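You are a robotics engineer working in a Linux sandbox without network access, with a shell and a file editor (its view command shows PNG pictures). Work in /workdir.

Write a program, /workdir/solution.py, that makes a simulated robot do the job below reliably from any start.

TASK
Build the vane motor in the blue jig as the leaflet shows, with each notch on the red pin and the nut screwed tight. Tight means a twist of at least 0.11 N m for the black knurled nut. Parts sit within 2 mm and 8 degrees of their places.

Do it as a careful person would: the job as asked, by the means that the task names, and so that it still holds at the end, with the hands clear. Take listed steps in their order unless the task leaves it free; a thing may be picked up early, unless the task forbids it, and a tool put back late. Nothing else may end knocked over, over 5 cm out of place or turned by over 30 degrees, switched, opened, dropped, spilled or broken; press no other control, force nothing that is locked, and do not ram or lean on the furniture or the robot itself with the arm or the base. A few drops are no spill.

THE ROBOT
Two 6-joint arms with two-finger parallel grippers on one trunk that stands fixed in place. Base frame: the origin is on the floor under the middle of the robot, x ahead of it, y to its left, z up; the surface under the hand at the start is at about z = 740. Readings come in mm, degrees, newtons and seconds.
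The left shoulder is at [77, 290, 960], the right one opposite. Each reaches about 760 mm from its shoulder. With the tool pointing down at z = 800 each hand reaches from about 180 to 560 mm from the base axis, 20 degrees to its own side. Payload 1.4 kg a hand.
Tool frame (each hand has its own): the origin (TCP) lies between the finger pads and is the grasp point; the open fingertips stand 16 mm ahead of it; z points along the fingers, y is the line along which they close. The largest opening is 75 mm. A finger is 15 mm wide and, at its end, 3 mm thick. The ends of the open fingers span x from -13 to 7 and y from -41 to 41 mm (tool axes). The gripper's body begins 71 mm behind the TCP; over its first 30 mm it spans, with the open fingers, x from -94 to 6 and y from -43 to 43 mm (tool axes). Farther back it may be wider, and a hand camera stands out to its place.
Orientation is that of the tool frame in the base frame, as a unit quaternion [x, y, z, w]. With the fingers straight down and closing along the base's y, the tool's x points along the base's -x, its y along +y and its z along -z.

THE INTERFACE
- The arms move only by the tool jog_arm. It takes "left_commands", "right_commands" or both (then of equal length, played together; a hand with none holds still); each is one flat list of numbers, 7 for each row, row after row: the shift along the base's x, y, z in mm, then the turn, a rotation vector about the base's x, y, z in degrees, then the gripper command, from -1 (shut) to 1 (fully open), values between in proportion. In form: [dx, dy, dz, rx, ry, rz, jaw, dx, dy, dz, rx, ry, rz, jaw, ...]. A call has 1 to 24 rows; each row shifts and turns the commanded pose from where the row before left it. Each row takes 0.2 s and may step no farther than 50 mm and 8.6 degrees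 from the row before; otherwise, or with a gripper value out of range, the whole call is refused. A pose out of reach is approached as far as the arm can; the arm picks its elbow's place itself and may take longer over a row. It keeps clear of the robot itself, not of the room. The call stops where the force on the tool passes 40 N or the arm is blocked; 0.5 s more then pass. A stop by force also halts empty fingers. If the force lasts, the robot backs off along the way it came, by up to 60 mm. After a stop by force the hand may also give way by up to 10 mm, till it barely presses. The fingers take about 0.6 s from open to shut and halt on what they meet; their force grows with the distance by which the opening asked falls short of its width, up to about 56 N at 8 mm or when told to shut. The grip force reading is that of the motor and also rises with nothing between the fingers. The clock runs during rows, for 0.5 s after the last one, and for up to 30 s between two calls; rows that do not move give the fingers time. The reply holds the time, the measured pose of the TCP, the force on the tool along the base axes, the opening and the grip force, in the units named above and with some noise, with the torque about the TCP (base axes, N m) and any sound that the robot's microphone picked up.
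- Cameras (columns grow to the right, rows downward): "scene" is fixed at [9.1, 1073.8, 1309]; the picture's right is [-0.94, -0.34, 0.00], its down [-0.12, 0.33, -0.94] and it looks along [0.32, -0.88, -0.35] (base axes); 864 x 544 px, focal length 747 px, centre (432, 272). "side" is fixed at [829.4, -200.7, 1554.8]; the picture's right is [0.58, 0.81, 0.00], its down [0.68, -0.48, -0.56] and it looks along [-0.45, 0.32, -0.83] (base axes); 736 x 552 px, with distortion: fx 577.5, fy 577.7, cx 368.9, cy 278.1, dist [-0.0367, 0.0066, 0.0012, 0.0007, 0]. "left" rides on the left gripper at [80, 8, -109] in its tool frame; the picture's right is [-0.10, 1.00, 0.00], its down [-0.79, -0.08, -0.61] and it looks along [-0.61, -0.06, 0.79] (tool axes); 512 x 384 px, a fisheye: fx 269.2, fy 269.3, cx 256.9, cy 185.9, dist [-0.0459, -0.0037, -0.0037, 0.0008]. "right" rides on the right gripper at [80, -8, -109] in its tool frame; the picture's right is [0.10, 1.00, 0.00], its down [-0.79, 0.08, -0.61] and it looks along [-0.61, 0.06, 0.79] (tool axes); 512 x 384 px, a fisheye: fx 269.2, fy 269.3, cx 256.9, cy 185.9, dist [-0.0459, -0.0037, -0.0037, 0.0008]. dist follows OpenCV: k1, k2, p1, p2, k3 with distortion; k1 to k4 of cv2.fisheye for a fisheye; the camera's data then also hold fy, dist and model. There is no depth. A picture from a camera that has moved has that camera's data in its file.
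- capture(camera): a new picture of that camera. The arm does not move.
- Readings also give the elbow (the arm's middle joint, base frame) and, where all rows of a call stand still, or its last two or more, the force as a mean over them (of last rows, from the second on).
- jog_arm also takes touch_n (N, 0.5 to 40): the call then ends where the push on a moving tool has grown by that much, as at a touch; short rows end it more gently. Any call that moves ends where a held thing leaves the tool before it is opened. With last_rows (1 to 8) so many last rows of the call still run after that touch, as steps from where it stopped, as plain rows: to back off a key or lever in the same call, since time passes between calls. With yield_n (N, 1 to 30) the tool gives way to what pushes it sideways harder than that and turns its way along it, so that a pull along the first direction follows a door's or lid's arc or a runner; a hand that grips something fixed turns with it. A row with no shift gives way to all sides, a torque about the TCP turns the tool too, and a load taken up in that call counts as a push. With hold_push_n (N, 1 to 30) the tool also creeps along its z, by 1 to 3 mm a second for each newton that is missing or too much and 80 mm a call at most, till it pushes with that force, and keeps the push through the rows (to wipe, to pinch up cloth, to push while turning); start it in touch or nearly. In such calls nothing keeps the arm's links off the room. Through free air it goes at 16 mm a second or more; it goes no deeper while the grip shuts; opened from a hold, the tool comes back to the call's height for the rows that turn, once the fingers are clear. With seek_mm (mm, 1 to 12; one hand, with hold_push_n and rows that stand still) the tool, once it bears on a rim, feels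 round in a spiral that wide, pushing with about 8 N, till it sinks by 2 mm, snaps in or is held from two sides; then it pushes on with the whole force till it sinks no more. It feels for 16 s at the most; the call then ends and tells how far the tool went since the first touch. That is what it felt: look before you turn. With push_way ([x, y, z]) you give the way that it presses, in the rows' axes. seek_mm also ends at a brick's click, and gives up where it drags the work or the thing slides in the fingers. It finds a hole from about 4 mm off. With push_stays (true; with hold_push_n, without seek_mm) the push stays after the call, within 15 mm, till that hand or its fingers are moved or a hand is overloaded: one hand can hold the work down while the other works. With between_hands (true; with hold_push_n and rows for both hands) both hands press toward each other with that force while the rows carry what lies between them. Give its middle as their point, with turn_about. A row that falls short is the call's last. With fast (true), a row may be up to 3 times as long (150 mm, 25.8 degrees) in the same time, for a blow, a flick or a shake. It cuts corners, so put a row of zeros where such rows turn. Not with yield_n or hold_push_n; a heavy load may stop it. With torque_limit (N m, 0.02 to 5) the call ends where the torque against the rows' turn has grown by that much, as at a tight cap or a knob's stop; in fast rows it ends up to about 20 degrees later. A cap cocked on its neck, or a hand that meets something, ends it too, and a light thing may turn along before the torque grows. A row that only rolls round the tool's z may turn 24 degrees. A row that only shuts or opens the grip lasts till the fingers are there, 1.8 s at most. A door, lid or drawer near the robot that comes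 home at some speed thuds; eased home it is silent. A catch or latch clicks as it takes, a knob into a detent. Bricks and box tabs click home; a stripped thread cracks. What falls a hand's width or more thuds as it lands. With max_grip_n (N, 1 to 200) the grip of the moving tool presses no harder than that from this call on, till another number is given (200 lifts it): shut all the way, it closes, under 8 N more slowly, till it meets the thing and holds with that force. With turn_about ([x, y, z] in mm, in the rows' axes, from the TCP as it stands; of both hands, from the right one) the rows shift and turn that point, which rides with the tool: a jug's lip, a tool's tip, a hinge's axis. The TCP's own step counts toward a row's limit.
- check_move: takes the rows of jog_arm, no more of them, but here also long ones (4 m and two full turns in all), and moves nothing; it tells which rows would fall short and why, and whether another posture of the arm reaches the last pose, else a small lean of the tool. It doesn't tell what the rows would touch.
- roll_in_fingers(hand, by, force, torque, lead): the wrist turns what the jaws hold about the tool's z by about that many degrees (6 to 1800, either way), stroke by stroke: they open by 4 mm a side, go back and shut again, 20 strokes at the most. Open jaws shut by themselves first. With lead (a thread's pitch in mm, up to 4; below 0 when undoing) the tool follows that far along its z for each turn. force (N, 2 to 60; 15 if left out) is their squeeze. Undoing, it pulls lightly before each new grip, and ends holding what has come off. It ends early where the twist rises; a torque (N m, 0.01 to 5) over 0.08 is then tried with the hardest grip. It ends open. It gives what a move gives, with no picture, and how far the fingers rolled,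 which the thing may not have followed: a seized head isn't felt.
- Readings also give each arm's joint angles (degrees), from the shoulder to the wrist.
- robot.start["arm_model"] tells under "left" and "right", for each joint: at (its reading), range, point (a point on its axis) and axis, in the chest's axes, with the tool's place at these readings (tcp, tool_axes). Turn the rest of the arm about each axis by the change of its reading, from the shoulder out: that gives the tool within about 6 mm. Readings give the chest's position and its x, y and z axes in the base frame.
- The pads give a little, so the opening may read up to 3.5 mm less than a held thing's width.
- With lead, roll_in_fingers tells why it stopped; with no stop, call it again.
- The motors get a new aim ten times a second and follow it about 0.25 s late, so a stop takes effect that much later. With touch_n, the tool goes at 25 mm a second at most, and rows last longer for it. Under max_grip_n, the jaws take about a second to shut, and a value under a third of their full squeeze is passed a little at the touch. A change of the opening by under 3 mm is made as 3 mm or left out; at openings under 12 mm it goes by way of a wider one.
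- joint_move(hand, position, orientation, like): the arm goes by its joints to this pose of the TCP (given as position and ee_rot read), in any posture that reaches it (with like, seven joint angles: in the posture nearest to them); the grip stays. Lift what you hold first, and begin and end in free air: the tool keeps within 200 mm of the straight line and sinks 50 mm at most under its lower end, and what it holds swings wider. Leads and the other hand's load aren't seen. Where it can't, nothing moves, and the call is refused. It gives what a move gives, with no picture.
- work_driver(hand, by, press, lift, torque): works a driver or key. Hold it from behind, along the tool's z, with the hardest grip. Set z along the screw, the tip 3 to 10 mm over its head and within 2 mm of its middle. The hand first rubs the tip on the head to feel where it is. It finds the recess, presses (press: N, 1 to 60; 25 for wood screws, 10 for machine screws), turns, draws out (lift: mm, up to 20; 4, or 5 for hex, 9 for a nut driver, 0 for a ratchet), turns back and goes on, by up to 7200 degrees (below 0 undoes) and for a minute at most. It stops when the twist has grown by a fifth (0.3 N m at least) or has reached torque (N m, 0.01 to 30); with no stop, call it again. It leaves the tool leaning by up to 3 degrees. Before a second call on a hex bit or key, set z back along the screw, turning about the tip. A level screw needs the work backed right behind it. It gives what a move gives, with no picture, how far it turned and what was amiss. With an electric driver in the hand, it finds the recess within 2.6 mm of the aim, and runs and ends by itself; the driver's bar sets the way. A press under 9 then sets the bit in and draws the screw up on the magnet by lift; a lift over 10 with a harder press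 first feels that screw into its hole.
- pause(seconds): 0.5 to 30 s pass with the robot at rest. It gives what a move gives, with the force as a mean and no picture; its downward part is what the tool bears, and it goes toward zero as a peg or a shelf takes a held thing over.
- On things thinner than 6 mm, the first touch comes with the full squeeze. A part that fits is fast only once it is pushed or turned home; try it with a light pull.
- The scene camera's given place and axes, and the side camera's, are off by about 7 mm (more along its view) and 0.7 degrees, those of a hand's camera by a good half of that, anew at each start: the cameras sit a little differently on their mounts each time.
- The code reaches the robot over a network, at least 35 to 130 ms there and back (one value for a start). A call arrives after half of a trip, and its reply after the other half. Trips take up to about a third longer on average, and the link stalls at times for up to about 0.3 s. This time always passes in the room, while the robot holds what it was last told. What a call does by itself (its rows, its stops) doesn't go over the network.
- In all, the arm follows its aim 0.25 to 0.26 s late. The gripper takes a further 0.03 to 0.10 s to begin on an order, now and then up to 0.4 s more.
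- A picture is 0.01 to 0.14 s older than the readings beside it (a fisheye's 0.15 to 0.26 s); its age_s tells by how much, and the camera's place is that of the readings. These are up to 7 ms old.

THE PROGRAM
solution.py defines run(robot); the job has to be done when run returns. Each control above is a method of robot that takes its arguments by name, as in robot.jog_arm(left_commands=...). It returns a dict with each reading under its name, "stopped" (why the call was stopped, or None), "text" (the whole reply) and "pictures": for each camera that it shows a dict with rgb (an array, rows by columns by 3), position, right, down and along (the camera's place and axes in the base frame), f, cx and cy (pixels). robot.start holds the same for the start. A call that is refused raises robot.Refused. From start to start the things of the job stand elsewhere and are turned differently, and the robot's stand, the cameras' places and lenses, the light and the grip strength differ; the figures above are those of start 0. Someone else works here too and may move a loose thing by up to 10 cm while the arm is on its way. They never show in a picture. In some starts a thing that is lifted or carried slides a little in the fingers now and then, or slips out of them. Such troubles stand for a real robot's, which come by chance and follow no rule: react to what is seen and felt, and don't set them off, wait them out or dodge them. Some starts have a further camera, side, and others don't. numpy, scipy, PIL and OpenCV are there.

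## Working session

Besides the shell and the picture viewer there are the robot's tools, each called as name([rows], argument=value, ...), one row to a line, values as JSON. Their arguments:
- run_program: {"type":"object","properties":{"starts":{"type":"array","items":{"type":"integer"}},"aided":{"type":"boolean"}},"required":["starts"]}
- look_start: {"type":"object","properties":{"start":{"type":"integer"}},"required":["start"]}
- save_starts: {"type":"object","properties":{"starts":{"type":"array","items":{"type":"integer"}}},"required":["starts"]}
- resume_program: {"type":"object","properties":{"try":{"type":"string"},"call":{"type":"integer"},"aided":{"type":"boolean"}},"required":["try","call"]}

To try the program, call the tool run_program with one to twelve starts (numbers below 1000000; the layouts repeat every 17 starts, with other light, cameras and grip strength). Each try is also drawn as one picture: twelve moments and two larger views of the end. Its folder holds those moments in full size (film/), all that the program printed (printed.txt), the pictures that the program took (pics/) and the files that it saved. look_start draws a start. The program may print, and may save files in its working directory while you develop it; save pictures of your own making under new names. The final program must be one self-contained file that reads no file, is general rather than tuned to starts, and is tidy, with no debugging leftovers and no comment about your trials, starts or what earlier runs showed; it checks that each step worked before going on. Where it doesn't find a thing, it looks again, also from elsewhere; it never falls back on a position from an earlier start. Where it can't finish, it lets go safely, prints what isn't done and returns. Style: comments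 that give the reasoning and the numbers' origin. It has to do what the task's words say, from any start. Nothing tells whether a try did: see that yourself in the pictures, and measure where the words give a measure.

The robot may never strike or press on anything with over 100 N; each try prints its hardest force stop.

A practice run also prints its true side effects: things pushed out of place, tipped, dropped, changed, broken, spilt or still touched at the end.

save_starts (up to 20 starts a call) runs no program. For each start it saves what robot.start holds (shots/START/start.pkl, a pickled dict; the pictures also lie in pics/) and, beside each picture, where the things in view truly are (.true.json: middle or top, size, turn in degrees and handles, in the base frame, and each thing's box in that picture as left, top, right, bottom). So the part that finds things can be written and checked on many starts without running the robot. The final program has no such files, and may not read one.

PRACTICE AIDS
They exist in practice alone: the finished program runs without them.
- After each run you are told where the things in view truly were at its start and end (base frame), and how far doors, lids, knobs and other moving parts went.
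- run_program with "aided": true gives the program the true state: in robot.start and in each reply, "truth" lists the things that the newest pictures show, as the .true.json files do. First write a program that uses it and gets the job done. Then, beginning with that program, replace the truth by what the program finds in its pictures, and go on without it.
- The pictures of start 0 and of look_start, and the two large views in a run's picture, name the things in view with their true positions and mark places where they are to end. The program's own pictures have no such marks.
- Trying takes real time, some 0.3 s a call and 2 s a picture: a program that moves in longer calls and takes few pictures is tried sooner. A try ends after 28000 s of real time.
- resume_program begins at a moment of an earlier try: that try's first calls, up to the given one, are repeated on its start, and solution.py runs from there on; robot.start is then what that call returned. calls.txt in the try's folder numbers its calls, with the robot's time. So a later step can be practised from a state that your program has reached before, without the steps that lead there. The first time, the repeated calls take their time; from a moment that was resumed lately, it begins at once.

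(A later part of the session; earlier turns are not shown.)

View /workdir/pics/a.png

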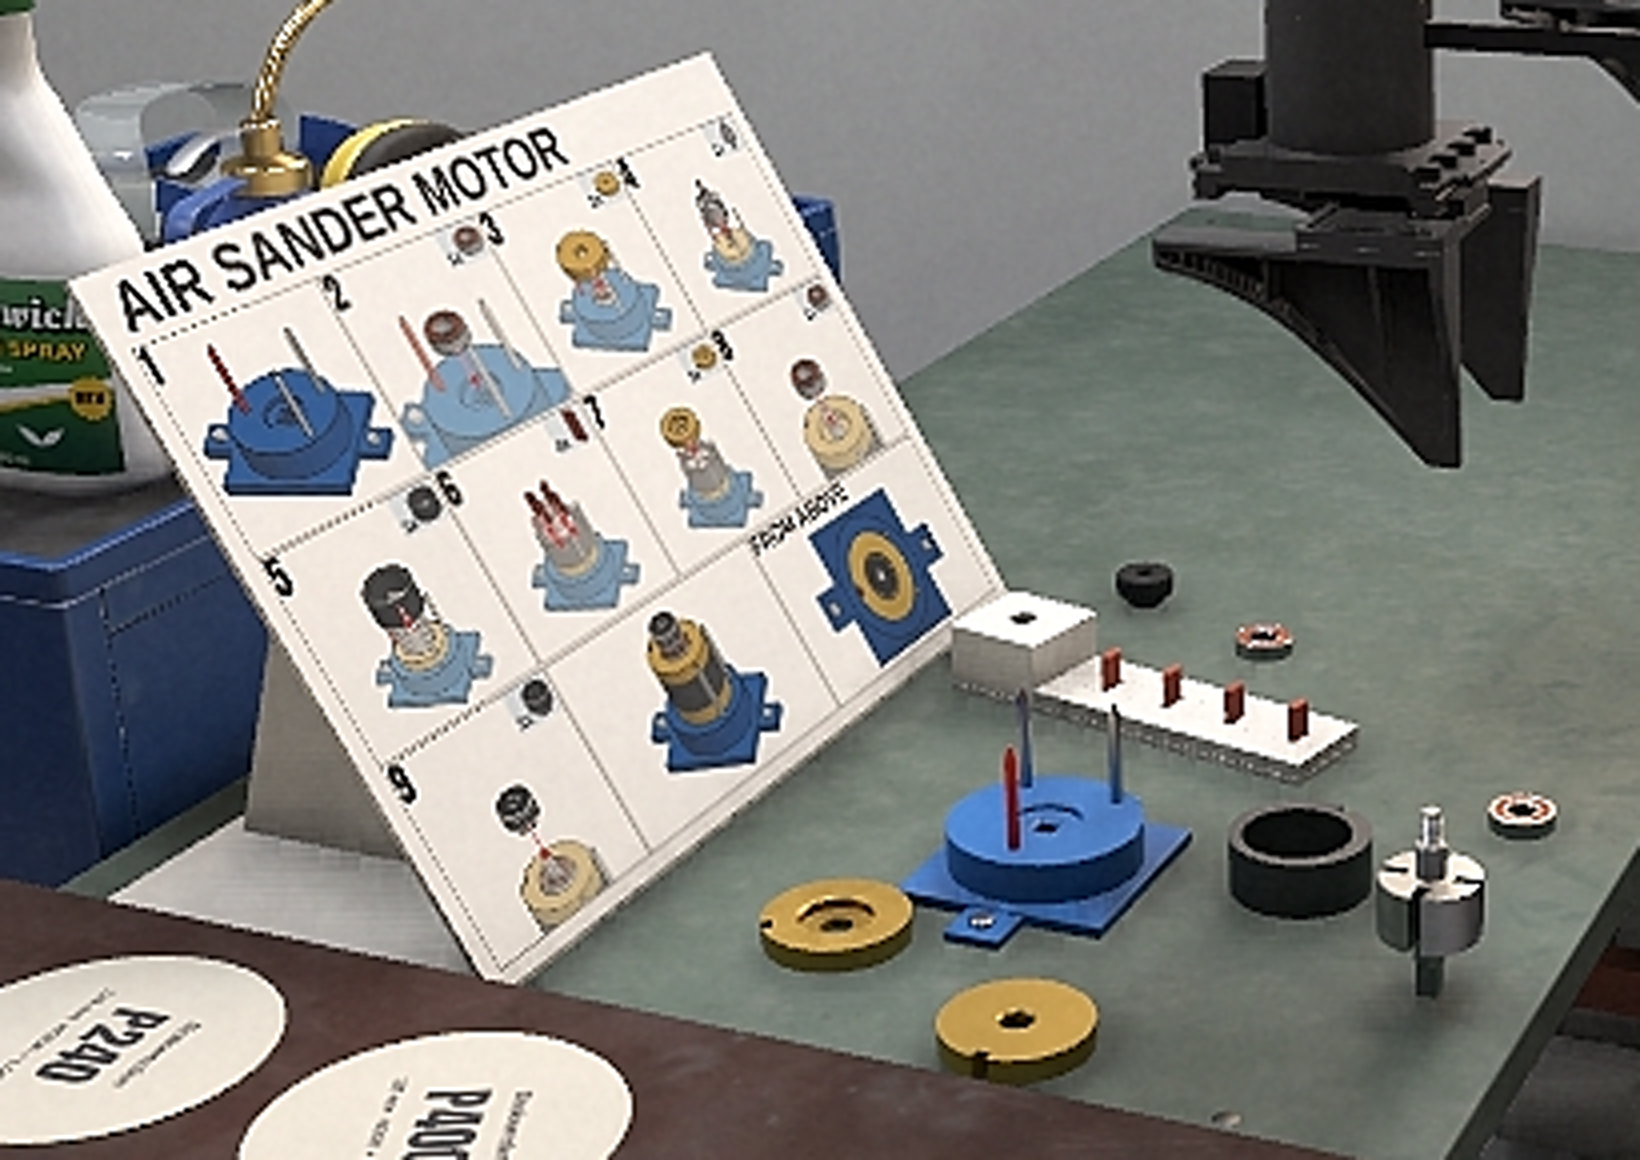

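View /workdir/pics/b.png

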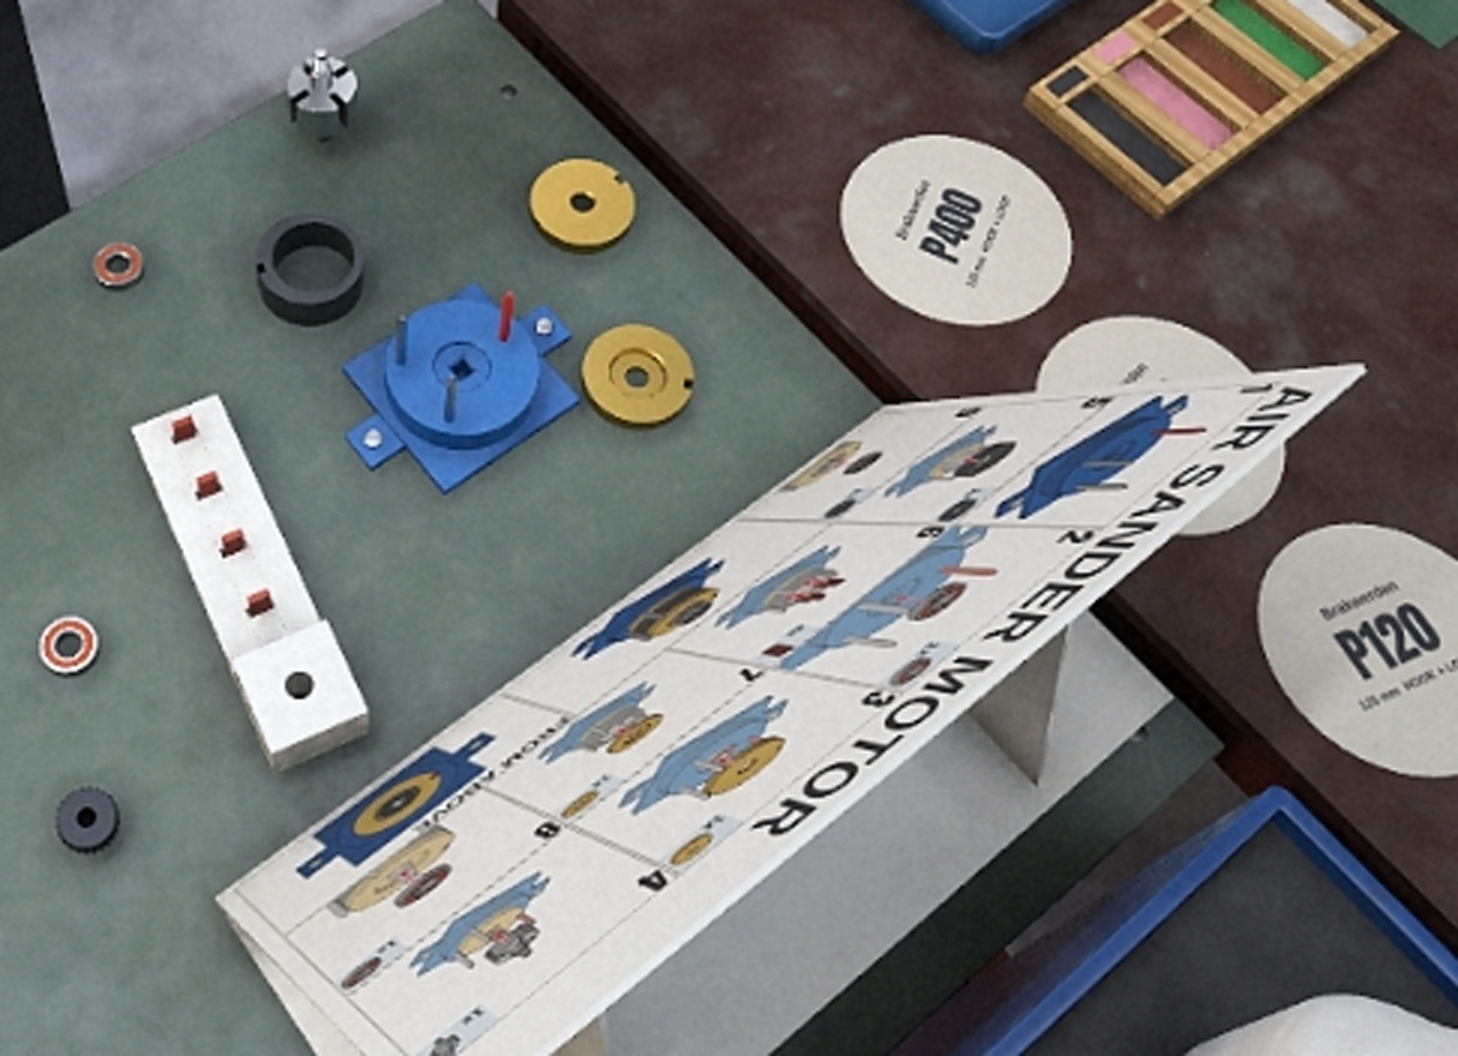

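```bash
cd /workdir; python3 -c "
import pickle,cv2,numpy as np
for cam,sc,cols in (('side',0.62,4),('scene',0.55,4),('left',0.75,5),('right',0.75,5)):
    ims=[]
    for s in range(17):
        p=pickle.load(open(f'shots/{s}/start.pkl','rb'))['pictures']
        im=cv2.resize(p[cam]['rgb'][:,:,::-1],None,fx=sc,fy=sc,interpolation=cv2.INTER_AREA)
        cv2.putText(im,str(s),(5,20),0,0.7,(0,255,255),2)
        ims.append(im)
    while len(ims)%cols: ims.append(ims[0]*0)
    cv2.imwrite(f'pics/all_{cam}.png',np.vstack([np.hstack(ims[i:i+cols]) for i in range(0,len(ims),cols)]))
"
```

```text
(no output)
```

View /workdir/pics/all_side.png

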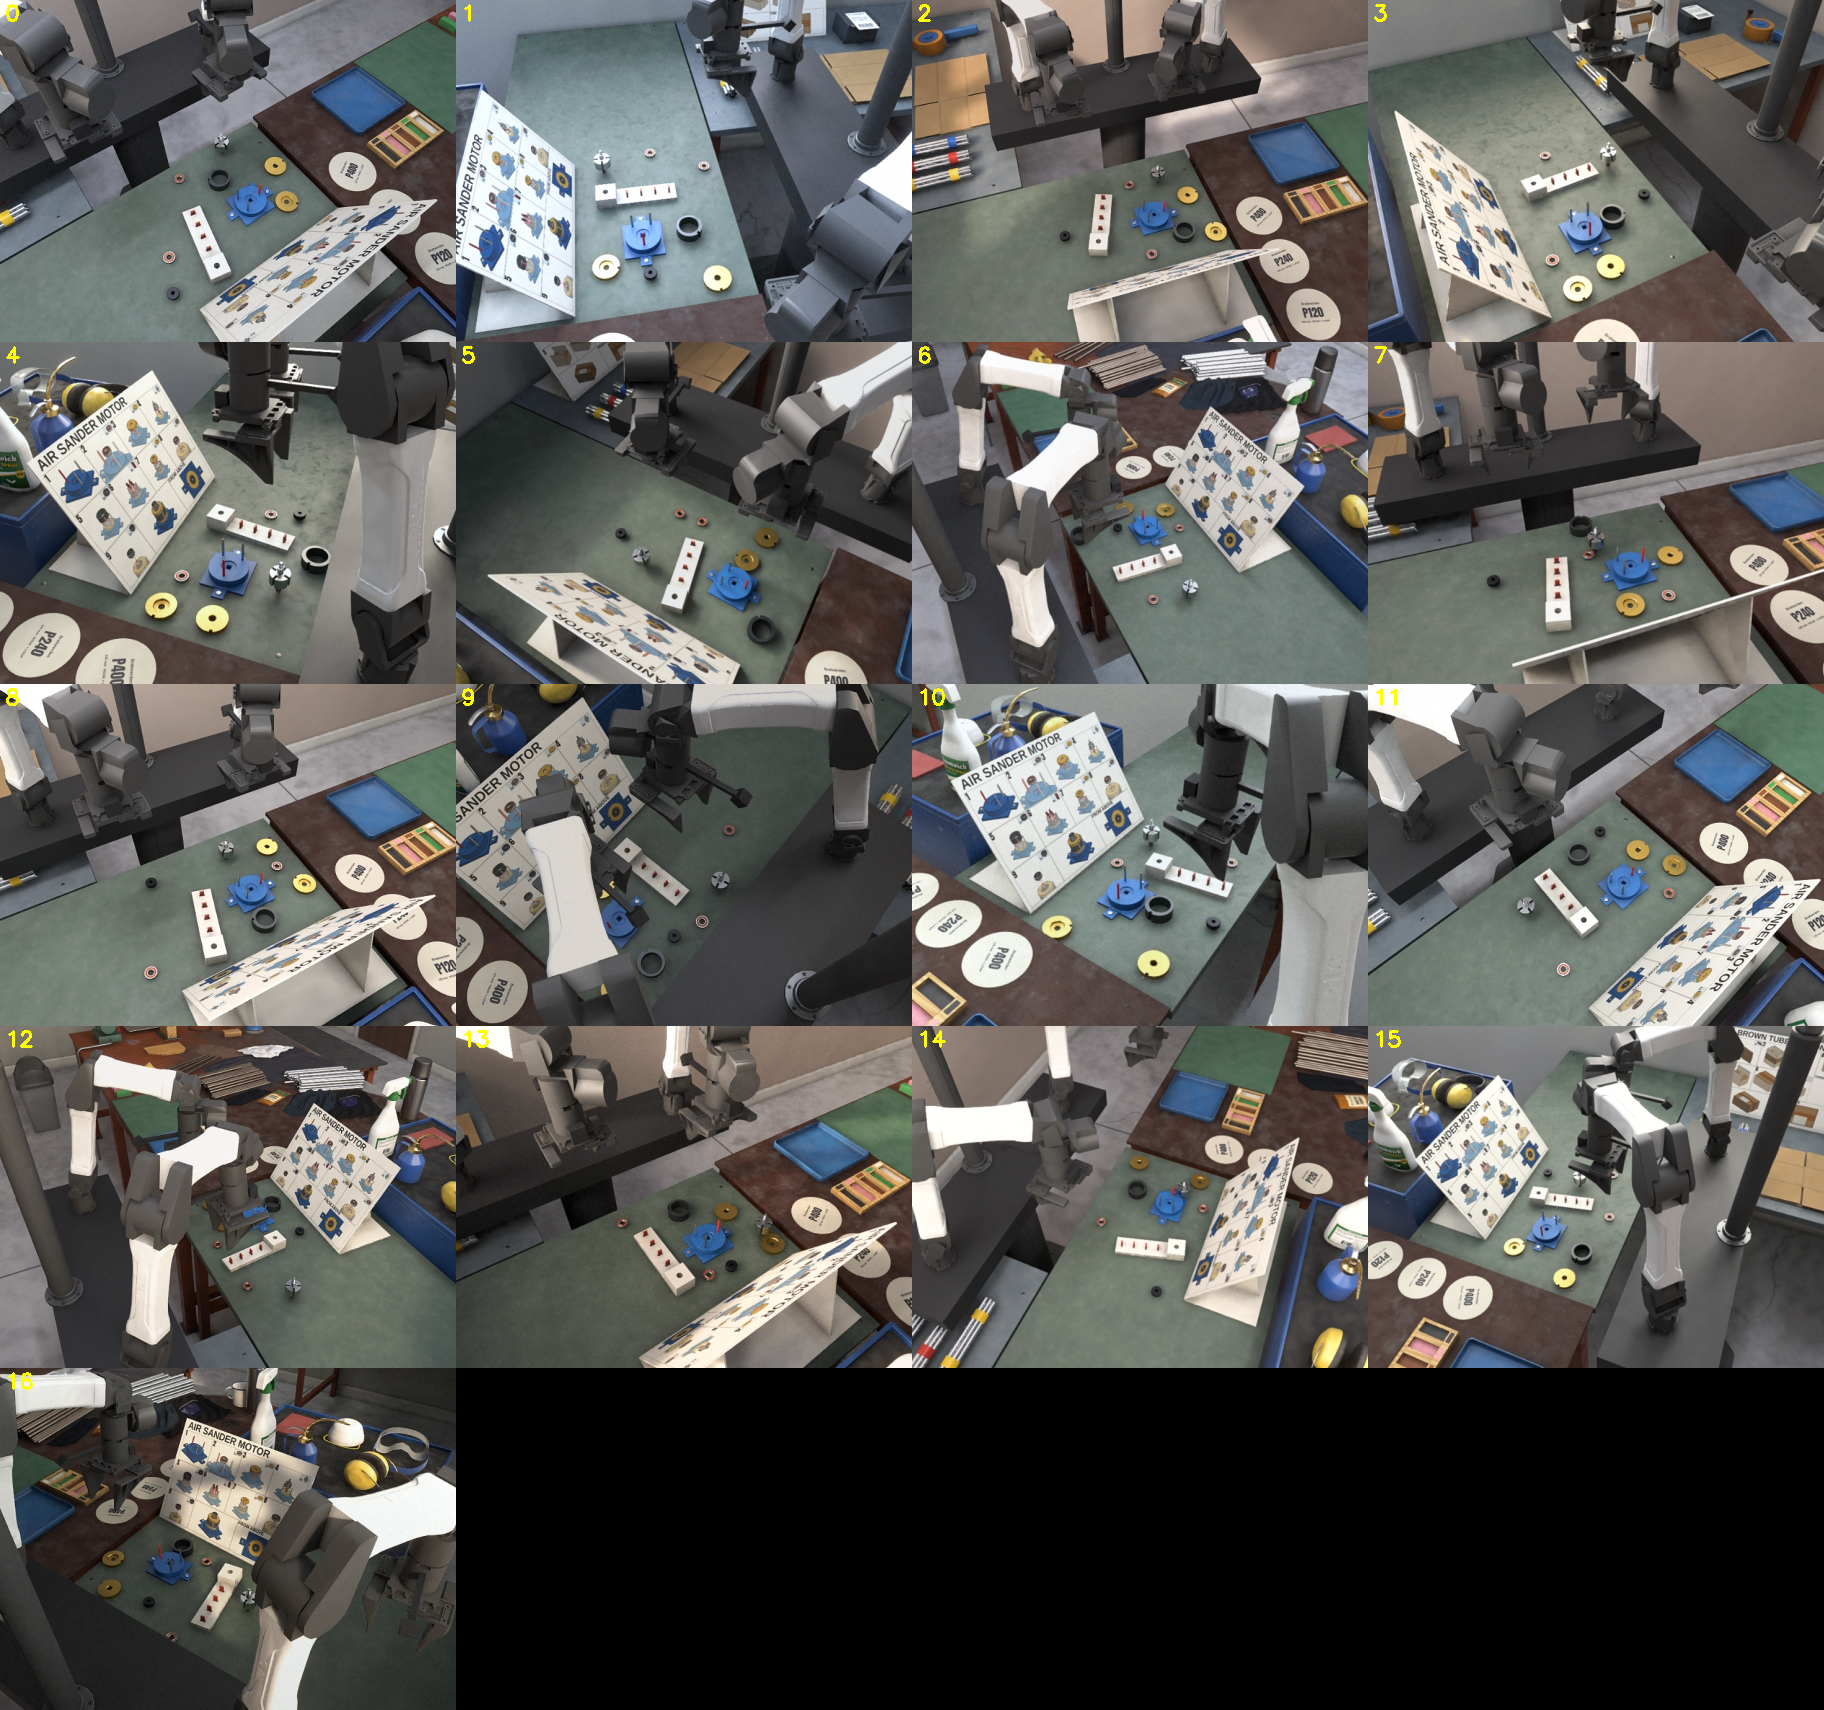

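View /workdir/pics/all_scene.png

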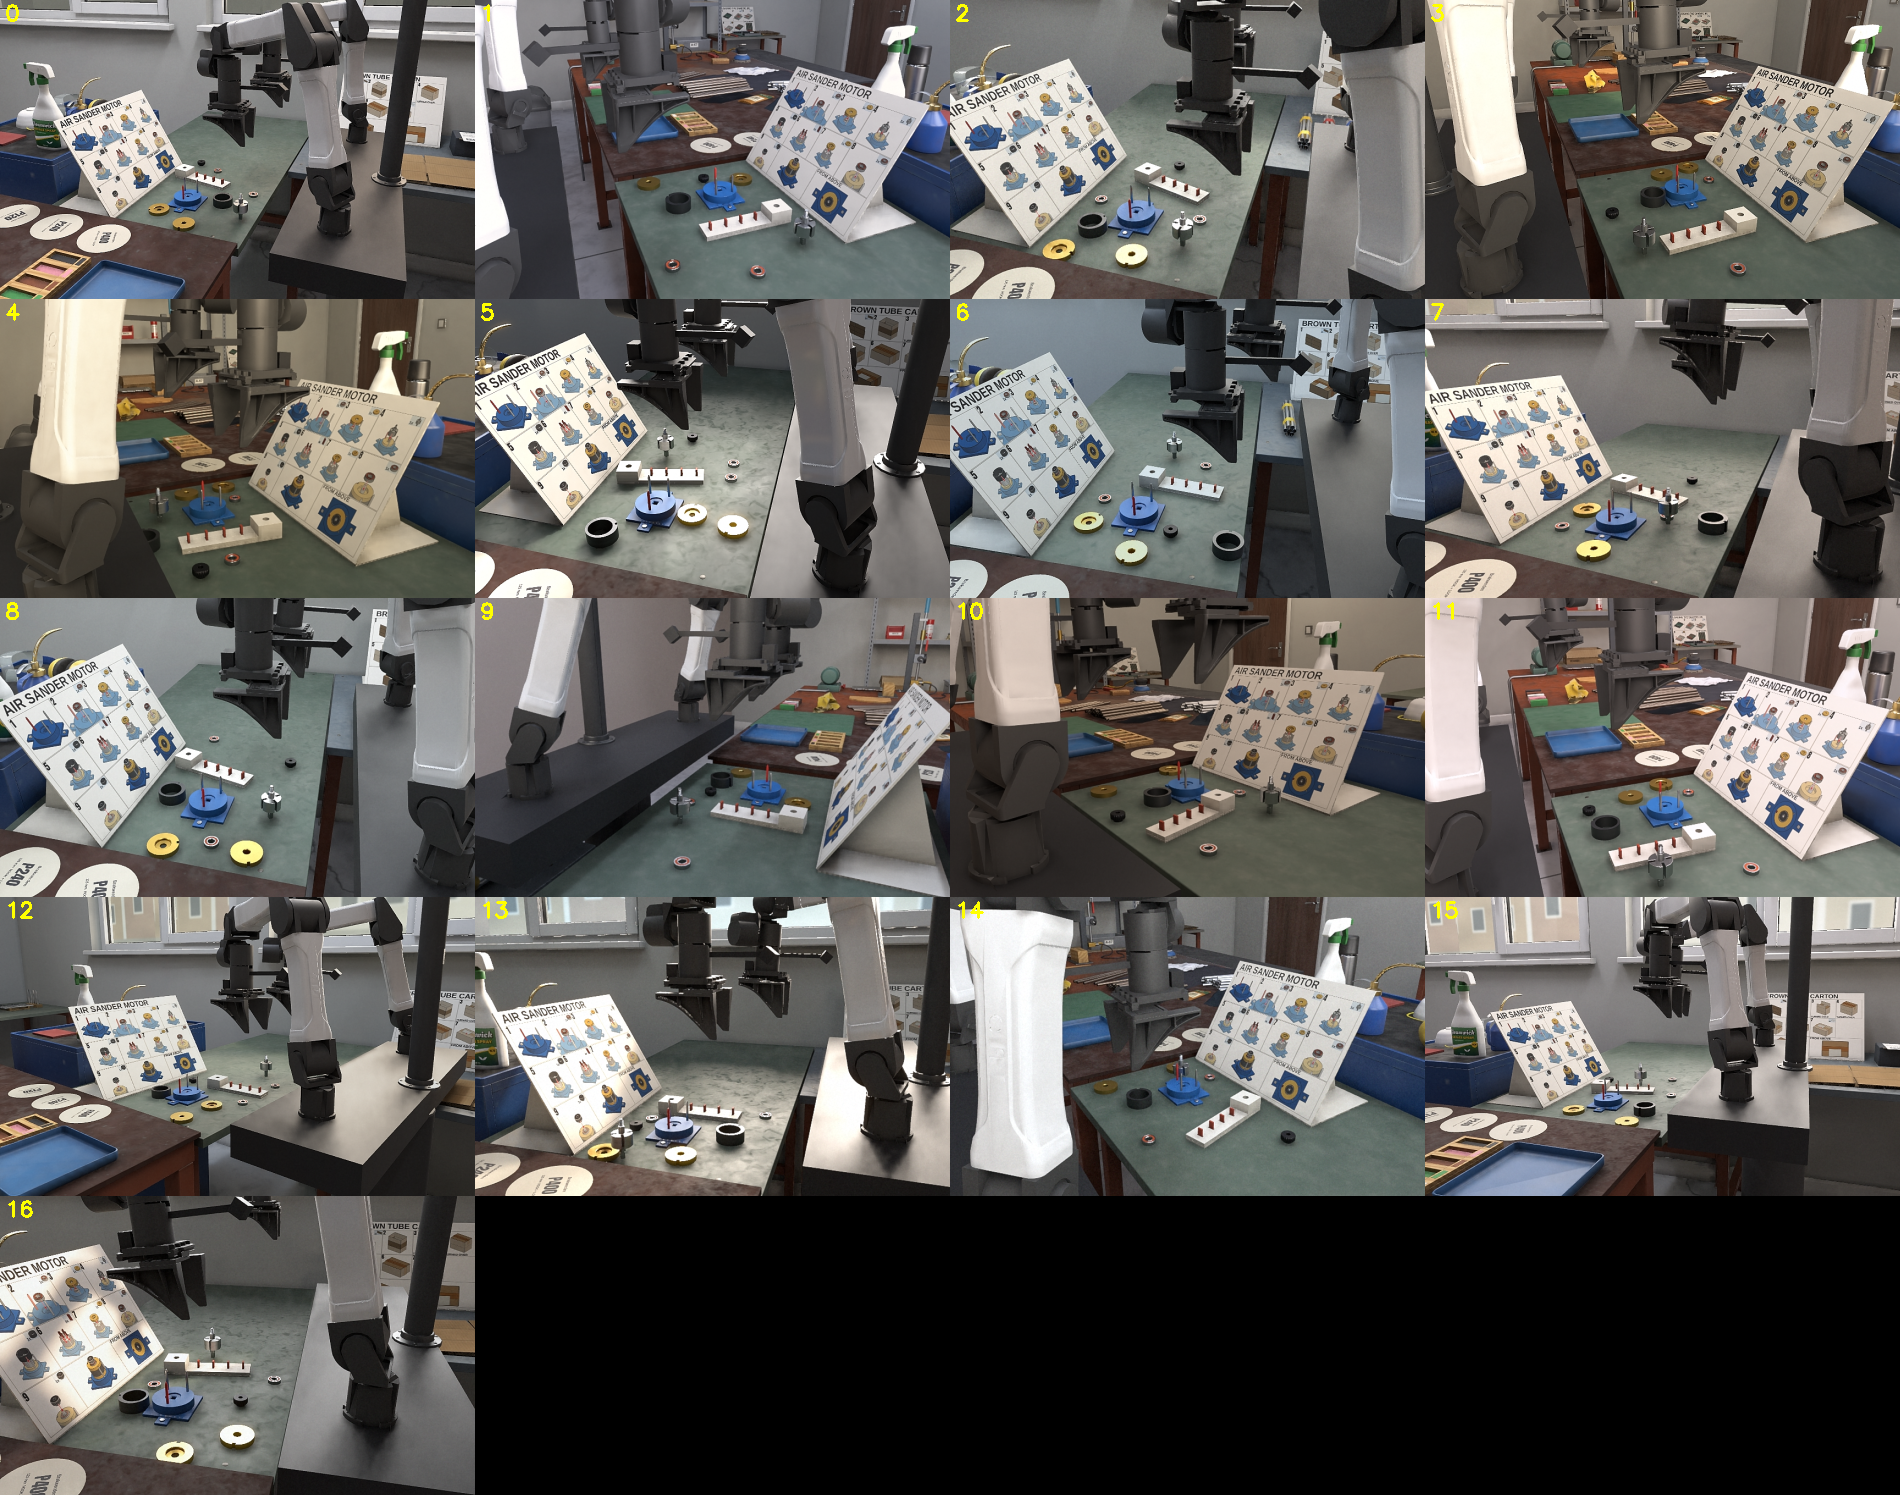

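```bash
cd /workdir; cat > solution.py <<'E'
import numpy as np, pickle, time, os
from scipy.spatial.transform import Rotation as Rot
LOG=[]
def rec(tag,r):
    LOG.append((tag,r))
    return r
def show(r,h='left'):
    print(r['clock'],r[h+'_position'],np.round((Rot.from_quat(r[h+'_ee_rot'])*Rot.from_quat([0,1,0,0]).inv()).as_rotvec(degrees=True),2),r[h+'_ft_force'],r[h+'_ft_torque'],r[h+'_grip_width'],r[h+'_finger_force'],r[h+'_joint angles'],r['stopped'],list(r.get('pictures',{})))
def run(robot):
    print(os.getcwd(), [a for a in dir(robot) if not a.startswith('__')])
    st=rec('start',robot.start)
    show(st)
    def jog(rows,h='left',**k):
        t=time.time()
        r=rec('jog',robot.jog_arm(**{h+'_commands':[float(v) for row in rows for v in row]},**k)); show(r,h); print('   real',round(time.time()-t,2)); return r
    def cap(c='left'):
        t=time.time()
        r=rec('cap',robot.capture(camera=c)); print('cap real',round(time.time()-t,2)); return r
    r=jog([[0,0,0,0,0,0,1]]*2)
    print(r['text']); print({k:v for k,v in r.items() if k not in('text','pictures')})
    r=jog([[0,0,0,0,0,0,1]]*2)
    r=jog([[0,0,0,0,0,0,1]]*2)
    r=cap(); print(r['text'])
    r=jog([[17.5,-1,-11,0,0,0,1]]*10+[[0,0,0,0,0,0,1]]*2)
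    cap()
    r=jog([[0,0,0,0,0,0,1]]*2)
    r=jog([[0,0,0,0,0,0,1]]*2)
    for i in range(6): jog([[1,0,0,0,0,0,1]])
    for i in range(6): jog([[-1,0,0,0,0,0,1]])
    for i in range(6): jog([[0,1,0,0,0,0,1]])
    for i in range(6): jog([[0,0,1,0,0,0,1]])
    jog([[0,0,-10,0,0,0,1]]*3+[[0,0,0,0,0,0,1]])
    cap()
    jog([[0,0,0,0,0,0,0]]); cap()
    jog([[0,0,0,0,0,0,-1]]); cap(); cap('scene'); cap('side')
    jog([[0,0,0,0,0,6,1]]*15); cap()
    jog([[0,0,0,0,0,-8,1]]*20); cap()
    jog([[0,0,8,0,0,7,1]]*10); cap()
    # leaflet
    jog([[8,-5,2,0,-3,0,1]]*10); cap()
    jog([[0,-10,0,0,0,0,1]]*10); cap()
    r=robot.check_move(left_commands=[300,0,0,0,0,0,1]); print(r)
    pickle.dump(LOG,open('log.pkl','wb'))
E
```

```text
(no output)
```

run_program(starts=[0], aided=true)

```text
start 0: the program ran to its end; ended at 46 s after 51 calls; force stops 0; side effects: none; picture: runs/002_start0/film.png
truly, at the start (base frame, mm): ball bearing middle [503.0, -141.0, 744.0], turned -51.0 degrees; bronze end plate middle [451.0, 224.0, 745.0], turned -91.0 degrees; ball bearing middle [331.0, -7.0, 744.0], turned 112.0 degrees; bronze end plate middle [552.0, 177.0, 745.0], turned -141.0 degrees; dark motor cylinder middle [399.0, 74.0, 752.0], turned 69.0 degrees; slotted rotor middle [322.0, 137.0, 778.0], turned -178.0 degrees; fibre vane middle [543.0, -56.0, 755.0], turned -102.0 degrees; fibre vane middle [510.0, -49.0, 755.0], turned -102.0 degrees; fibre vane middle [477.0, -42.0, 755.0], turned -102.0 degrees; fibre vane middle [443.0, -35.0, 755.0], turned -102.0 degrees; black knurled nut middle [581.0, -177.0, 748.0], turned 7.0 degrees; nylon parts holder middle [522.0, -52.0, 756.0], turned 78.0 degrees; yellow-taped bundle middle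 [185.0, -480.0, 758.0], turned -179.0 degrees; fine P400 sanding disc middle [590.0, 373.0, 761.0], turned 115.0 degrees; red-taped bundle middle [115.0, -480.0, 758.0], turned -180.0 degrees
truly, at the end (base frame, mm): ball bearing middle [503.0, -141.0, 744.0], turned -51.0 degrees; bronze end plate middle [451.0, 224.0, 745.0], turned -91.0 degrees; ball bearing middle [331.0, -7.0, 744.0], turned 112.0 degrees; bronze end plate middle [552.0, 177.0, 745.0], turned -141.0 degrees; dark motor cylinder middle [399.0, 74.0, 752.0], turned 69.0 degrees; slotted rotor middle [322.0, 137.0, 778.0], turned -178.0 degrees; fibre vane middle [543.0, -56.0, 755.0], turned -102.0 degrees; fibre vane middle [510.0, -49.0, 755.0], turned -102.0 degrees; fibre vane middle [477.0, -42.0, 755.0], turned -102.0 degrees; fibre vane middle [443.0, -35.0, 755.0], turned -102.0 degrees; black knurled nut middle [581.0, -177.0, 748.0], turned 7.0 degrees; nylon parts holder middle [522.0, -52.0, 756.0], turned 78.0 degrees; leaflet middle [738.0, 61.0, 873.0], turned -90.0 degrees; fine P400 sanding disc middle [590.0, 373.0, 761.0], turned 115.0 degrees; medium P240 sanding disc middle [735.0, 369.0, 761.0], turned 95.0 degrees; yellow-taped bundle middle [185.0, -480.0, 758.0], turned -179.0 degrees
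ow 1 (row 1: the arm can't take that pose from this posture; short by 299.0 mm and 0.0 degrees; no clear posture reaches the last pose from here)", 'truth': [{'name': 'ball bearing', 'centre': [503.0, -141.0, 744.0], 'size': [28.0, 28.0, 8.0], 'yaw': -51.0, 'tilt': 0, 'foot_top_z': [740.0, 748.0]}, {'name': 'bronze end plate', 'centre': [451.0, 224.0, 745.0], 'size': [58.0, 58.0, 10.0], 'yaw': -91.0, 'tilt': 180, 'foot_top_z': [740.0, 750.0]}, {'name': 'ball bearing', 'centre': [331.0, -7.0, 744.0], 'size': [28.0, 28.0, 8.0], 'yaw': 112.0, 'tilt': 0, 'foot_top_z': [740.0, 748.0]}, {'name': 'bronze end plate', 'centre': [552.0, 177.0, 745.0], 'size': [58.0, 58.0, 10.0], 'yaw': -141.0, 'tilt': 0, 'foot_top_z': [740.0, 750.0]}, {'name': 'dark motor cylinder', 'centre': [399.0, 74.0, 752.0], 'size': [58.0, 58.0, 24.0], 'yaw': 69.0, 'tilt': 0, 'foot_top_z': [740.0, 764.0]}, {'name': 'slotted rotor', 'centre': [322.0, 137.0, 778.0], 'size': [40.0, 40.0, 76.0], 'yaw': -178.0, 'tilt': 0, 'foot_top_z': [740.0, 816.0]}, {'name': 'fibre vane', 'centre': [543.0, -56.0, 755.0], 'size': [10.0, 4.0, 23.0], 'yaw': -102.0, 'tilt': 0, 'foot_top_z': [744.0, 767.0]}, {'name': 'fibre vane', 'centre': [510.0, -49.0, 755.0], 'size': [10.0, 4.0, 23.0], 'yaw': -102.0, 'tilt': 0, 'foot_top_z': [744.0, 767.0]}, {'name': 'fibre vane', 'centre': [477.0, -42.0, 755.0], 'size': [10.0, 4.0, 23.0], 'yaw': -102.0, 'tilt': 0, 'foot_top_z': [744.0, 767.0]}, {'name': 'fibre vane', 'centre': [443.0, -35.0, 755.0], 'size': [10.0, 4.0, 23.0], 'yaw': -102.0, 'tilt': 0, 'foot_top_z': [744.0, 767.0]}, {'name': 'black knurled nut', 'centre': [581.0, -177.0, 748.0], 'size': [27.0, 27.0, 16.0], 'yaw': 7.0, 'tilt': 0, 'foot_top_z': [740.0, 756.0]}, {'name': 'nylon parts holder', 'centre': [522.0, -52.0, 756.0], 'size':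 [48.0, 192.0, 33.0], 'yaw': 78.0, 'tilt': 0, 'foot_top_z': [740.0, 773.0]}, {'name': 'leaflet', 'centre': [738.0, 61.0, 873.0], 'size': [420.0, 193.0, 265.0], 'yaw': -90.0, 'tilt': 0, 'foot_top_z': [740.0, 1005.0]}, {'name': 'fine P400 sanding disc', 'centre': [590.0, 373.0, 761.0], 'size': [125.0, 125.0, 1.0], 'yaw': 115.0, 'tilt': 180, 'foot_top_z': [760.0, 761.0]}, {'name': 'medium P240 sanding disc', 'centre': [735.0, 369.0, 761.0], 'size': [125.0, 125.0, 1.0], 'yaw': 95.0, 'tilt': 180, 'foot_top_z': [760.0, 761.0]}, {'name': 'yellow-taped bundle', 'centre': [185.0, -480.0, 758.0], 'size': [38.0, 220.0, 35.0], 'yaw': -179.0, 'tilt': 0, 'foot_top_z': [740.0, 775.0]}], 'pictures': {}}
```

```bash
cd /workdir; ls runs/002_start0 runs/002_start0/pics | head -70; cut -c1-330 runs/002_start0/printed.txt | grep -v "^   real" | head -90; grep "real" runs/002_start0/printed.txt | tr '\n' ' '; head -5 runs/002_start0/calls.txt | cut -c1-200
```

```text
runs/002_start0:
calls.txt
film
film.png
log.pkl
pics
printed.txt
solution.py

runs/002_start0/pics:
000_left.json
000_left.png
000_right.json
000_right.png
000_scene.json
000_scene.png
000_side.json
000_side.png
004_left.json
004_left.png
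007_left.json
007_left.png
039_left.json
039_left.png
041_left.json
041_left.png
043_left.json
043_left.png
044_scene.json
044_scene.png
045_side.json
045_side.png
047_left.json
047_left.png
050_left.json
050_left.png
052_left.json
052_left.png
055_left.json
055_left.png
057_left.json
057_left.png
/workdir/runs/002_start0 ['Refused', '_answer', '_n', 'start']
0.0 [304.8, 138.8, 984.5] [-0.23 -0.57 -0.11] [0.4, -0.1, -0.9] [0.05, 0.01, 0.03] 75.0 0.0 [29.2, 12.4, 0.0, 89.7, 77.4, 90.1, 29.1] None ['scene', 'right', 'left', 'side']
1.0 [304.9, 139.0, 984.5] [-0.23 -0.57 -0.11] [-0.9, 0.3, -0.8] [0.01, -0.01, -0.01] 75.0 0.0 [29.2, 12.4, 0.0, 89.7, 77.4, 90.1, 29.1] None []
clock: 1.0
left_position: [304.9, 139.0, 984.5]
left_ee_rot: [0.001, 1.0, -0.002, 0.005]
left_ft_force: [-0.9, 0.3, -0.8]
left_mean force: [-0.01, -0.16, -0.06]
left_ft_torque: [0.01, -0.01, -0.01]
left_grip_width: 75.0
left_finger_force: 0.0
left_joint angles: [29.2, 12.4, 0.0, 89.7, 77.4, 90.1, 29.1]
left_elbow: [127.0, 262.8, 1218.0]
right_position: [286.8, -169.5, 1008.7]
right_ee_rot: [-0.002, 1.0, 0.006, 0.001]
right_ft_force: [0.6, 0.0, 0.4]
right_mean force: [0.1, -0.05, 0.16]
right_ft_torque: [0.01, -0.03, -0.01]
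right_grip_width: 75.0
right_finger_force: 0.0
right_joint angles: [25.5, 6.1, 0.0, 91.6, 81.9, 89.5, 25.3]
right_elbow: [103.0, -278.8, 1222.0]
left joints allow a turn about the tool's z of: [150.0, -90.0]
chest position: [-0.1, -0.1, 960.1]
chest axes: [[1.0, 0.0, 0.0], [0.0, 1.0, 0.0], [0.0, 0.0, 1.0]]
{'stopped': None, 'clock': 1.0, 'left_position': [304.9, 139.0, 984.5], 'left_ee_rot': [0.001, 1.0, -0.002, 0.005], 'left_ft_force': [-0.9, 0.3, -0.8], 'left_mean force': [-0.01, -0.16, -0.06], 'left_ft_torque': [0.01, -0.01, -0.01], 'left_grip_width': 75.0, 'left_finger_force': 0.0, 'left_joint angles': [29.2, 12.4, 0.0, 89.7, 
2.0 [304.9, 139.0, 984.5] [-0.23 -0.57 -0.11] [0.1, 0.6, 0.4] [0.01, 0.0, 0.0] 75.0 0.0 [29.2, 12.4, 0.0, 89.7, 77.4, 90.1, 29.1] None []
3.0 [304.9, 139.0, 984.5] [-0.23 -0.57 -0.11] [-0.1, 0.0, -0.2] [0.01, 0.01, 0.02] 75.0 0.1 [29.2, 12.4, 0.0, 89.7, 77.4, 90.1, 29.1] None []
cap real 0.63
taken
6.0 [481.1, 127.2, 877.5] [-0.23 -1.15  0.  ] [-7.6, 2.7, -1.7] [0.01, -0.06, 0.07] 75.0 0.0 [20.5, 56.1, 0.0, 45.2, 77.6, 90.3, 20.5] None []
cap real 0.92
7.1 [481.2, 127.2, 877.5] [-0.23 -1.15  0.  ] [-6.9, 1.7, -1.0] [0.01, -0.06, 0.06] 75.0 0.0 [20.5, 56.1, 0.0, 45.1, 77.6, 90.3, 20.5] None []
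8.1 [481.3, 127.2, 877.5] [-0.23 -1.15  0.  ] [-8.4, 2.2, -0.7] [0.01, -0.06, 0.05] 75.0 0.1 [20.4, 56.1, 0.0, 45.1, 77.6, 90.2, 20.5] None []
8.8 [482.3, 127.0, 877.6] [-0.23 -1.15  0.  ] [-7.4, 2.1, -0.5] [-0.02, -0.07, 0.04] 75.0 0.0 [20.4, 56.6, 0.0, 44.0, 78.2, 90.2, 20.5] None []
9.6 [482.4, 127.0, 877.6] [-0.23 -1.15  0.  ] [-6.2, 2.3, -0.4] [0.03, -0.03, 0.03] 75.0 0.0 [20.4, 56.6, 0.0, 44.0, 78.2, 90.2, 20.5] None []
10.6 [483.8, 127.2, 877.6] [-0.23 -1.15  0.  ] [-9.7, 3.3, -2.3] [-0.02, -0.05, 0.03] 75.0 0.1 [20.4, 57.3, 0.0, 42.7, 78.8, 90.2, 20.4] None []
11.3 [483.9, 127.2, 877.8] [-0.23 -1.15  0.  ] [-7.4, 1.3, -2.1] [0.01, -0.05, 0.03] 75.0 0.1 [20.3, 57.3, 0.0, 42.7, 78.8, 90.2, 20.4] None []
12.1 [485.1, 126.9, 878.2] [-0.23 -1.15  0.  ] [-7.7, 2.1, -1.1] [0.0, -0.04, 0.05] 75.0 0.0 [20.3, 57.8, 0.0, 41.6, 79.4, 90.2, 20.4] None []
12.9 [485.2, 126.9, 878.2] [-0.23 -1.15  0.  ] [-7.5, 2.1, -1.2] [0.01, -0.04, 0.04] 75.0 0.0 [20.3, 57.8, 0.0, 41.6, 79.4, 90.2, 20.4] None []
13.7 [485.2, 126.9, 878.2] [-0.23 -1.15  0.  ] [-7.2, 2.3, -1.7] [0.01, -0.06, 0.05] 75.0 0.2 [20.3, 57.8, 0.0, 41.6, 79.4, 90.2, 20.4] None []
14.4 [485.5, 126.7, 878.4] [-0.23 -1.26  0.  ] [0.7, -1.2, 0.9] [0.03, 0.01, 0.03] 75.0 0.0 [20.3, 57.9, 0.0, 41.4, 79.4, 90.2, 20.4] None []
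15.2 [483.0, 127.8, 875.6] [ 0.   -0.57  0.  ] [2.8, -1.3, 1.1] [0.02, 0.02, 0.0] 75.0 0.0 [20.3, 58.0, 0.0, 42.1, 79.4, 90.2, 20.4] None []
16.0 [478.1, 129.4, 867.3] [0.46 0.69 0.  ] [5.7, -2.8, 0.6] [0.03, 0.04, -0.01] 75.0 0.1 [20.4, 58.0, 0.0, 44.2, 78.7, 90.2, 20.4] None []
16.8 [478.2, 129.4, 869.0] [0.46 0.46 0.  ] [6.7, -3.0, 1.5] [0.01, 0.06, 0.06] 75.0 0.1 [20.4, 57.7, 0.0, 44.3, 78.6, 90.2, 20.4] None []
17.6 [477.8, 129.3, 869.0] [0.46 0.46 0.  ] [9.1, -3.2, 1.0] [0.03, 0.08, 0.02] 75.0 0.1 [20.4, 57.3, 0.0, 44.9, 78.2, 90.2, 20.4] None []
18.3 [478.1, 129.6, 868.7] [0.46 0.46 0.  ] [6.6, -2.8, -0.5] [0.03, 0.04, 0.06] 75.0 0.0 [20.3, 57.4, 0.0, 45.0, 78.1, 90.2, 20.4] None []
19.1 [477.9, 129.9, 868.5] [0.46 0.46 0.  ] [6.6, -2.3, 0.0] [0.02, 0.01, 0.04] 75.0 0.0 [20.3, 57.3, 0.0, 45.0, 78.1, 90.2, 20.3] None []
19.9 [478.1, 131.1, 868.1] [0.46 0.46 0.  ] [5.4, -2.8, 0.2] [0.04, 0.05, 0.03] 75.0 0.1 [20.2, 57.3, 0.0, 45.2, 78.0, 90.2, 20.2] None []
20.6 [477.8, 132.1, 869.2] [0.46 0.46 0.  ] [6.3, -2.1, -0.1] [0.03, 0.06, 0.03] 75.0 0.1 [20.1, 56.9, 0.0, 45.7, 77.8, 90.2, 20.1] None []
21.4 [477.8, 132.2, 869.1] [0.46 0.46 0.  ] [5.3, -2.3, 0.4] [0.05, 0.04, 0.08] 75.0 0.1 [20.1, 56.9, 0.0, 45.7, 77.8, 90.2, 20.1] None []
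22.2 [478.1, 133.4, 869.0] [0.34 0.34 0.  ] [10.0, -3.8, 1.2] [0.02, 0.04, 0.01] 75.0 0.1 [19.9, 56.8, 0.0, 45.9, 77.7, 90.2, 19.9] None []
23.0 [477.6, 134.3, 868.9] [0.46 0.46 0.  ] [-1.1, -0.8, -1.4] [0.02, 0.02, 0.03] 75.0 0.0 [19.8, 56.8, 0.0, 46.0, 77.8, 90.2, 19.8] None []
23.8 [477.8, 134.2, 869.0] [0.46 0.34 0.  ] [0.3, -0.2, -1.1] [0.04, 0.0, 0.01] 75.0 0.0 [19.8, 56.8, 0.0, 46.0, 77.8, 90.2, 19.8] None []
24.5 [479.8, 134.2, 873.2] [ 0.23 -0.11  0.  ] [-3.2, 1.1, -1.9] [0.04, -0.05, 0.02] 75.0 0.1 [19.8, 56.7, 0.0, 45.1, 78.2, 90.2, 19.8] None []
25.3 [480.2, 133.9, 873.3] [ 0.23 -0.23  0.  ] [1.7, -1.0, 0.6] [0.01, -0.02, 0.03] 75.0 0.0 [19.8, 56.7, 0.0, 45.0, 78.2, 90.2, 19.8] None []
26.1 [479.6, 134.5, 873.4] [0.34 0.   0.  ] [-0.7, -0.5, -0.5] [0.02, -0.04, 0.02] 75.0 0.1 [19.8, 56.7, 0.0, 45.0, 78.3, 90.2, 19.7] None []
26.9 [479.7, 134.5, 873.7] [0.23 0.   0.  ] [2.7, -0.7, -0.2] [0.01, -0.01, 0.02] 75.0 0.1 [19.7, 56.7, 0.0, 45.0, 78.3, 90.2, 19.7] None []
28.2 [479.1, 134.0, 846.9] [0.34 0.11 0.  ] [6.1, -2.6, 0.1] [0.07, 0.06, 0.03] 75.0 0.1 [19.8, 56.8, 0.0, 50.9, 72.5, 90.2, 19.8] None []
cap real 0.93
29.3 [477.7, 134.5, 845.5] [0.46 0.34 0.  ] [2.7, -1.0, 0.1] [0.01, 0.0, 0.01] 37.9 0.1 [19.8, 56.8, 0.0, 51.2, 72.4, 90.3, 19.8] None []
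cap real 0.67
30.4 [477.6, 134.3, 845.0] [0.34 0.34 0.  ] [0.7, -0.3, -0.7] [0.0, -0.02, 0.04] 0.0 43.3 [19.8, 56.8, 0.0, 51.4, 72.3, 90.1, 19.8] None []
cap real 0.64
cap real 0.54
cap real 0.79
34.2 [477.9, 134.4, 844.9] [ 0.89  0.13 89.19] [5.8, -2.0, -1.0] [0.03, 0.04, -0.05] 75.0 0.0 [16.3, 42.0, 0.0, 78.0, 60.7, 90.3, 105.5] None []
cap real 0.68
38.8 [479.1, 138.7, 845.1] [ -0.49   0.73 -69.32] [6.1, -2.6, -0.6] [0.04, 0.08, 0.08] 75.0 0.0 [24.9, 53.5, 0.0, 57.4, 69.8, 89.7, -44.4] None []
cap real 0.83
41.3 [491.1, 128.1, 913.3] [ -1.26  -4.25 -14.94] [-7.1, 3.4, -2.5] [-0.1, -0.33, -0.03] 75.0 0.0 [21.1, 57.5, 0.0, 33.8, 84.3, 89.7, 6.2] None []
cap real 0.64
44.0 [559.0, 88.2, 927.9] [  3.37 -29.52 -13.94] [8.9, -3.9, 2.5] [0.01, 0.1, 0.01] 75.0 0.3 [26.0, 49.5, 0.0, 47.9, 55.4, 102.2, 8.8] None []
cap real 0.68
45.9 [558.3, 33.9, 933.8] [  3.02 -30.57 -14.18] [-4.0, 1.9, -1.0] [-0.02, -0.08, -0.07] 75.0 0.0 [31.4, 64.1, 0.0, 18.9, 69.8, 104.7, 13.3] None []
cap real 0.67
{'stopped': None, 'text': "left hand would fall short: row 1 (row 1: the arm can't take that pose from this posture; short by 299.0 mm and 0.0 degrees; no clear posture reaches the last pose from here)", 'left hand would fall short': "row 1 (row 1: the arm can't take that pose from this posture; short by 299.0 mm and 0.0 degrees
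   real 0.85    real 0.76    real 0.79 cap real 0.63    real 2.3 cap real 0.92    real 0.67    real 0.63    real 0.55    real 0.5    real 0.72    real 0.58    real 0.68    real 0.52    real 0.54    real 0.52    real 0.52    real 0.55    real 0.53    real 0.71    real 0.55    real 0.58    real 0.58    real 0.56    real 0.58    real 0.58    real 0.83    real 0.61    real 0.68    real 0.72    real 0.78    real 0.66    real 1.23 cap real 0.93    real 0.74 cap real 0.67    real 0.74 cap real 0.64 cap real 0.54 cap real 0.79    real 3.02 cap real 0.68    real 3.3 cap real 0.83    real 1.77 cap real 0.64    real 1.47 cap real 0.68    real 1.61 cap real 0.67 1 1.0 s jog_arm
2 2.0 s jog_arm
3 3.0 s jog_arm
4 3.1 s capture
5 6.0 s jog_arm
```

```bash
cd /workdir; cat > mont.py <<'E'
import sys,cv2,numpy as np
# usage: mont.py out scale cols [crop=x0,y0,x1,y1] files...
out,sc,cols=sys.argv[1],float(sys.argv[2]),int(sys.argv[3]); fs=sys.argv[4:]
crop=None
if fs[0].startswith('crop='): crop=[int(v) for v in fs[0][5:].split(',')]; fs=fs[1:]
ims=[]
for f in fs:
    im=cv2.imread(f)
    if crop: im=im[crop[1]:crop[3],crop[0]:crop[2]]
    im=cv2.resize(im,None,fx=sc,fy=sc,interpolation=cv2.INTER_CUBIC if sc>1 else cv2.INTER_AREA)
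    cv2.putText(im,f.split('/')[-1][:-4],(4,14),0,0.5,(0,255,255),1)
    ims.append(im)
H=max(i.shape[0] for i in ims);W=max(i.shape[1] for i in ims)
ims=[cv2.copyMakeBorder(i,0,H-i.shape[0],0,W-i.shape[1],0) for i in ims]
while len(ims)%cols: ims.append(ims[0]*0)
cv2.imwrite(out,np.vstack([np.hstack(ims[i:i+cols]) for i in range(0,len(ims),cols)]))
E
P=runs/002_start0/pics; python3 mont.py pics/a.png 1.6 2 $P/039_left.png $P/043_left.png $P/047_left.png $P/055_left.png
```

```text
(no output)
```

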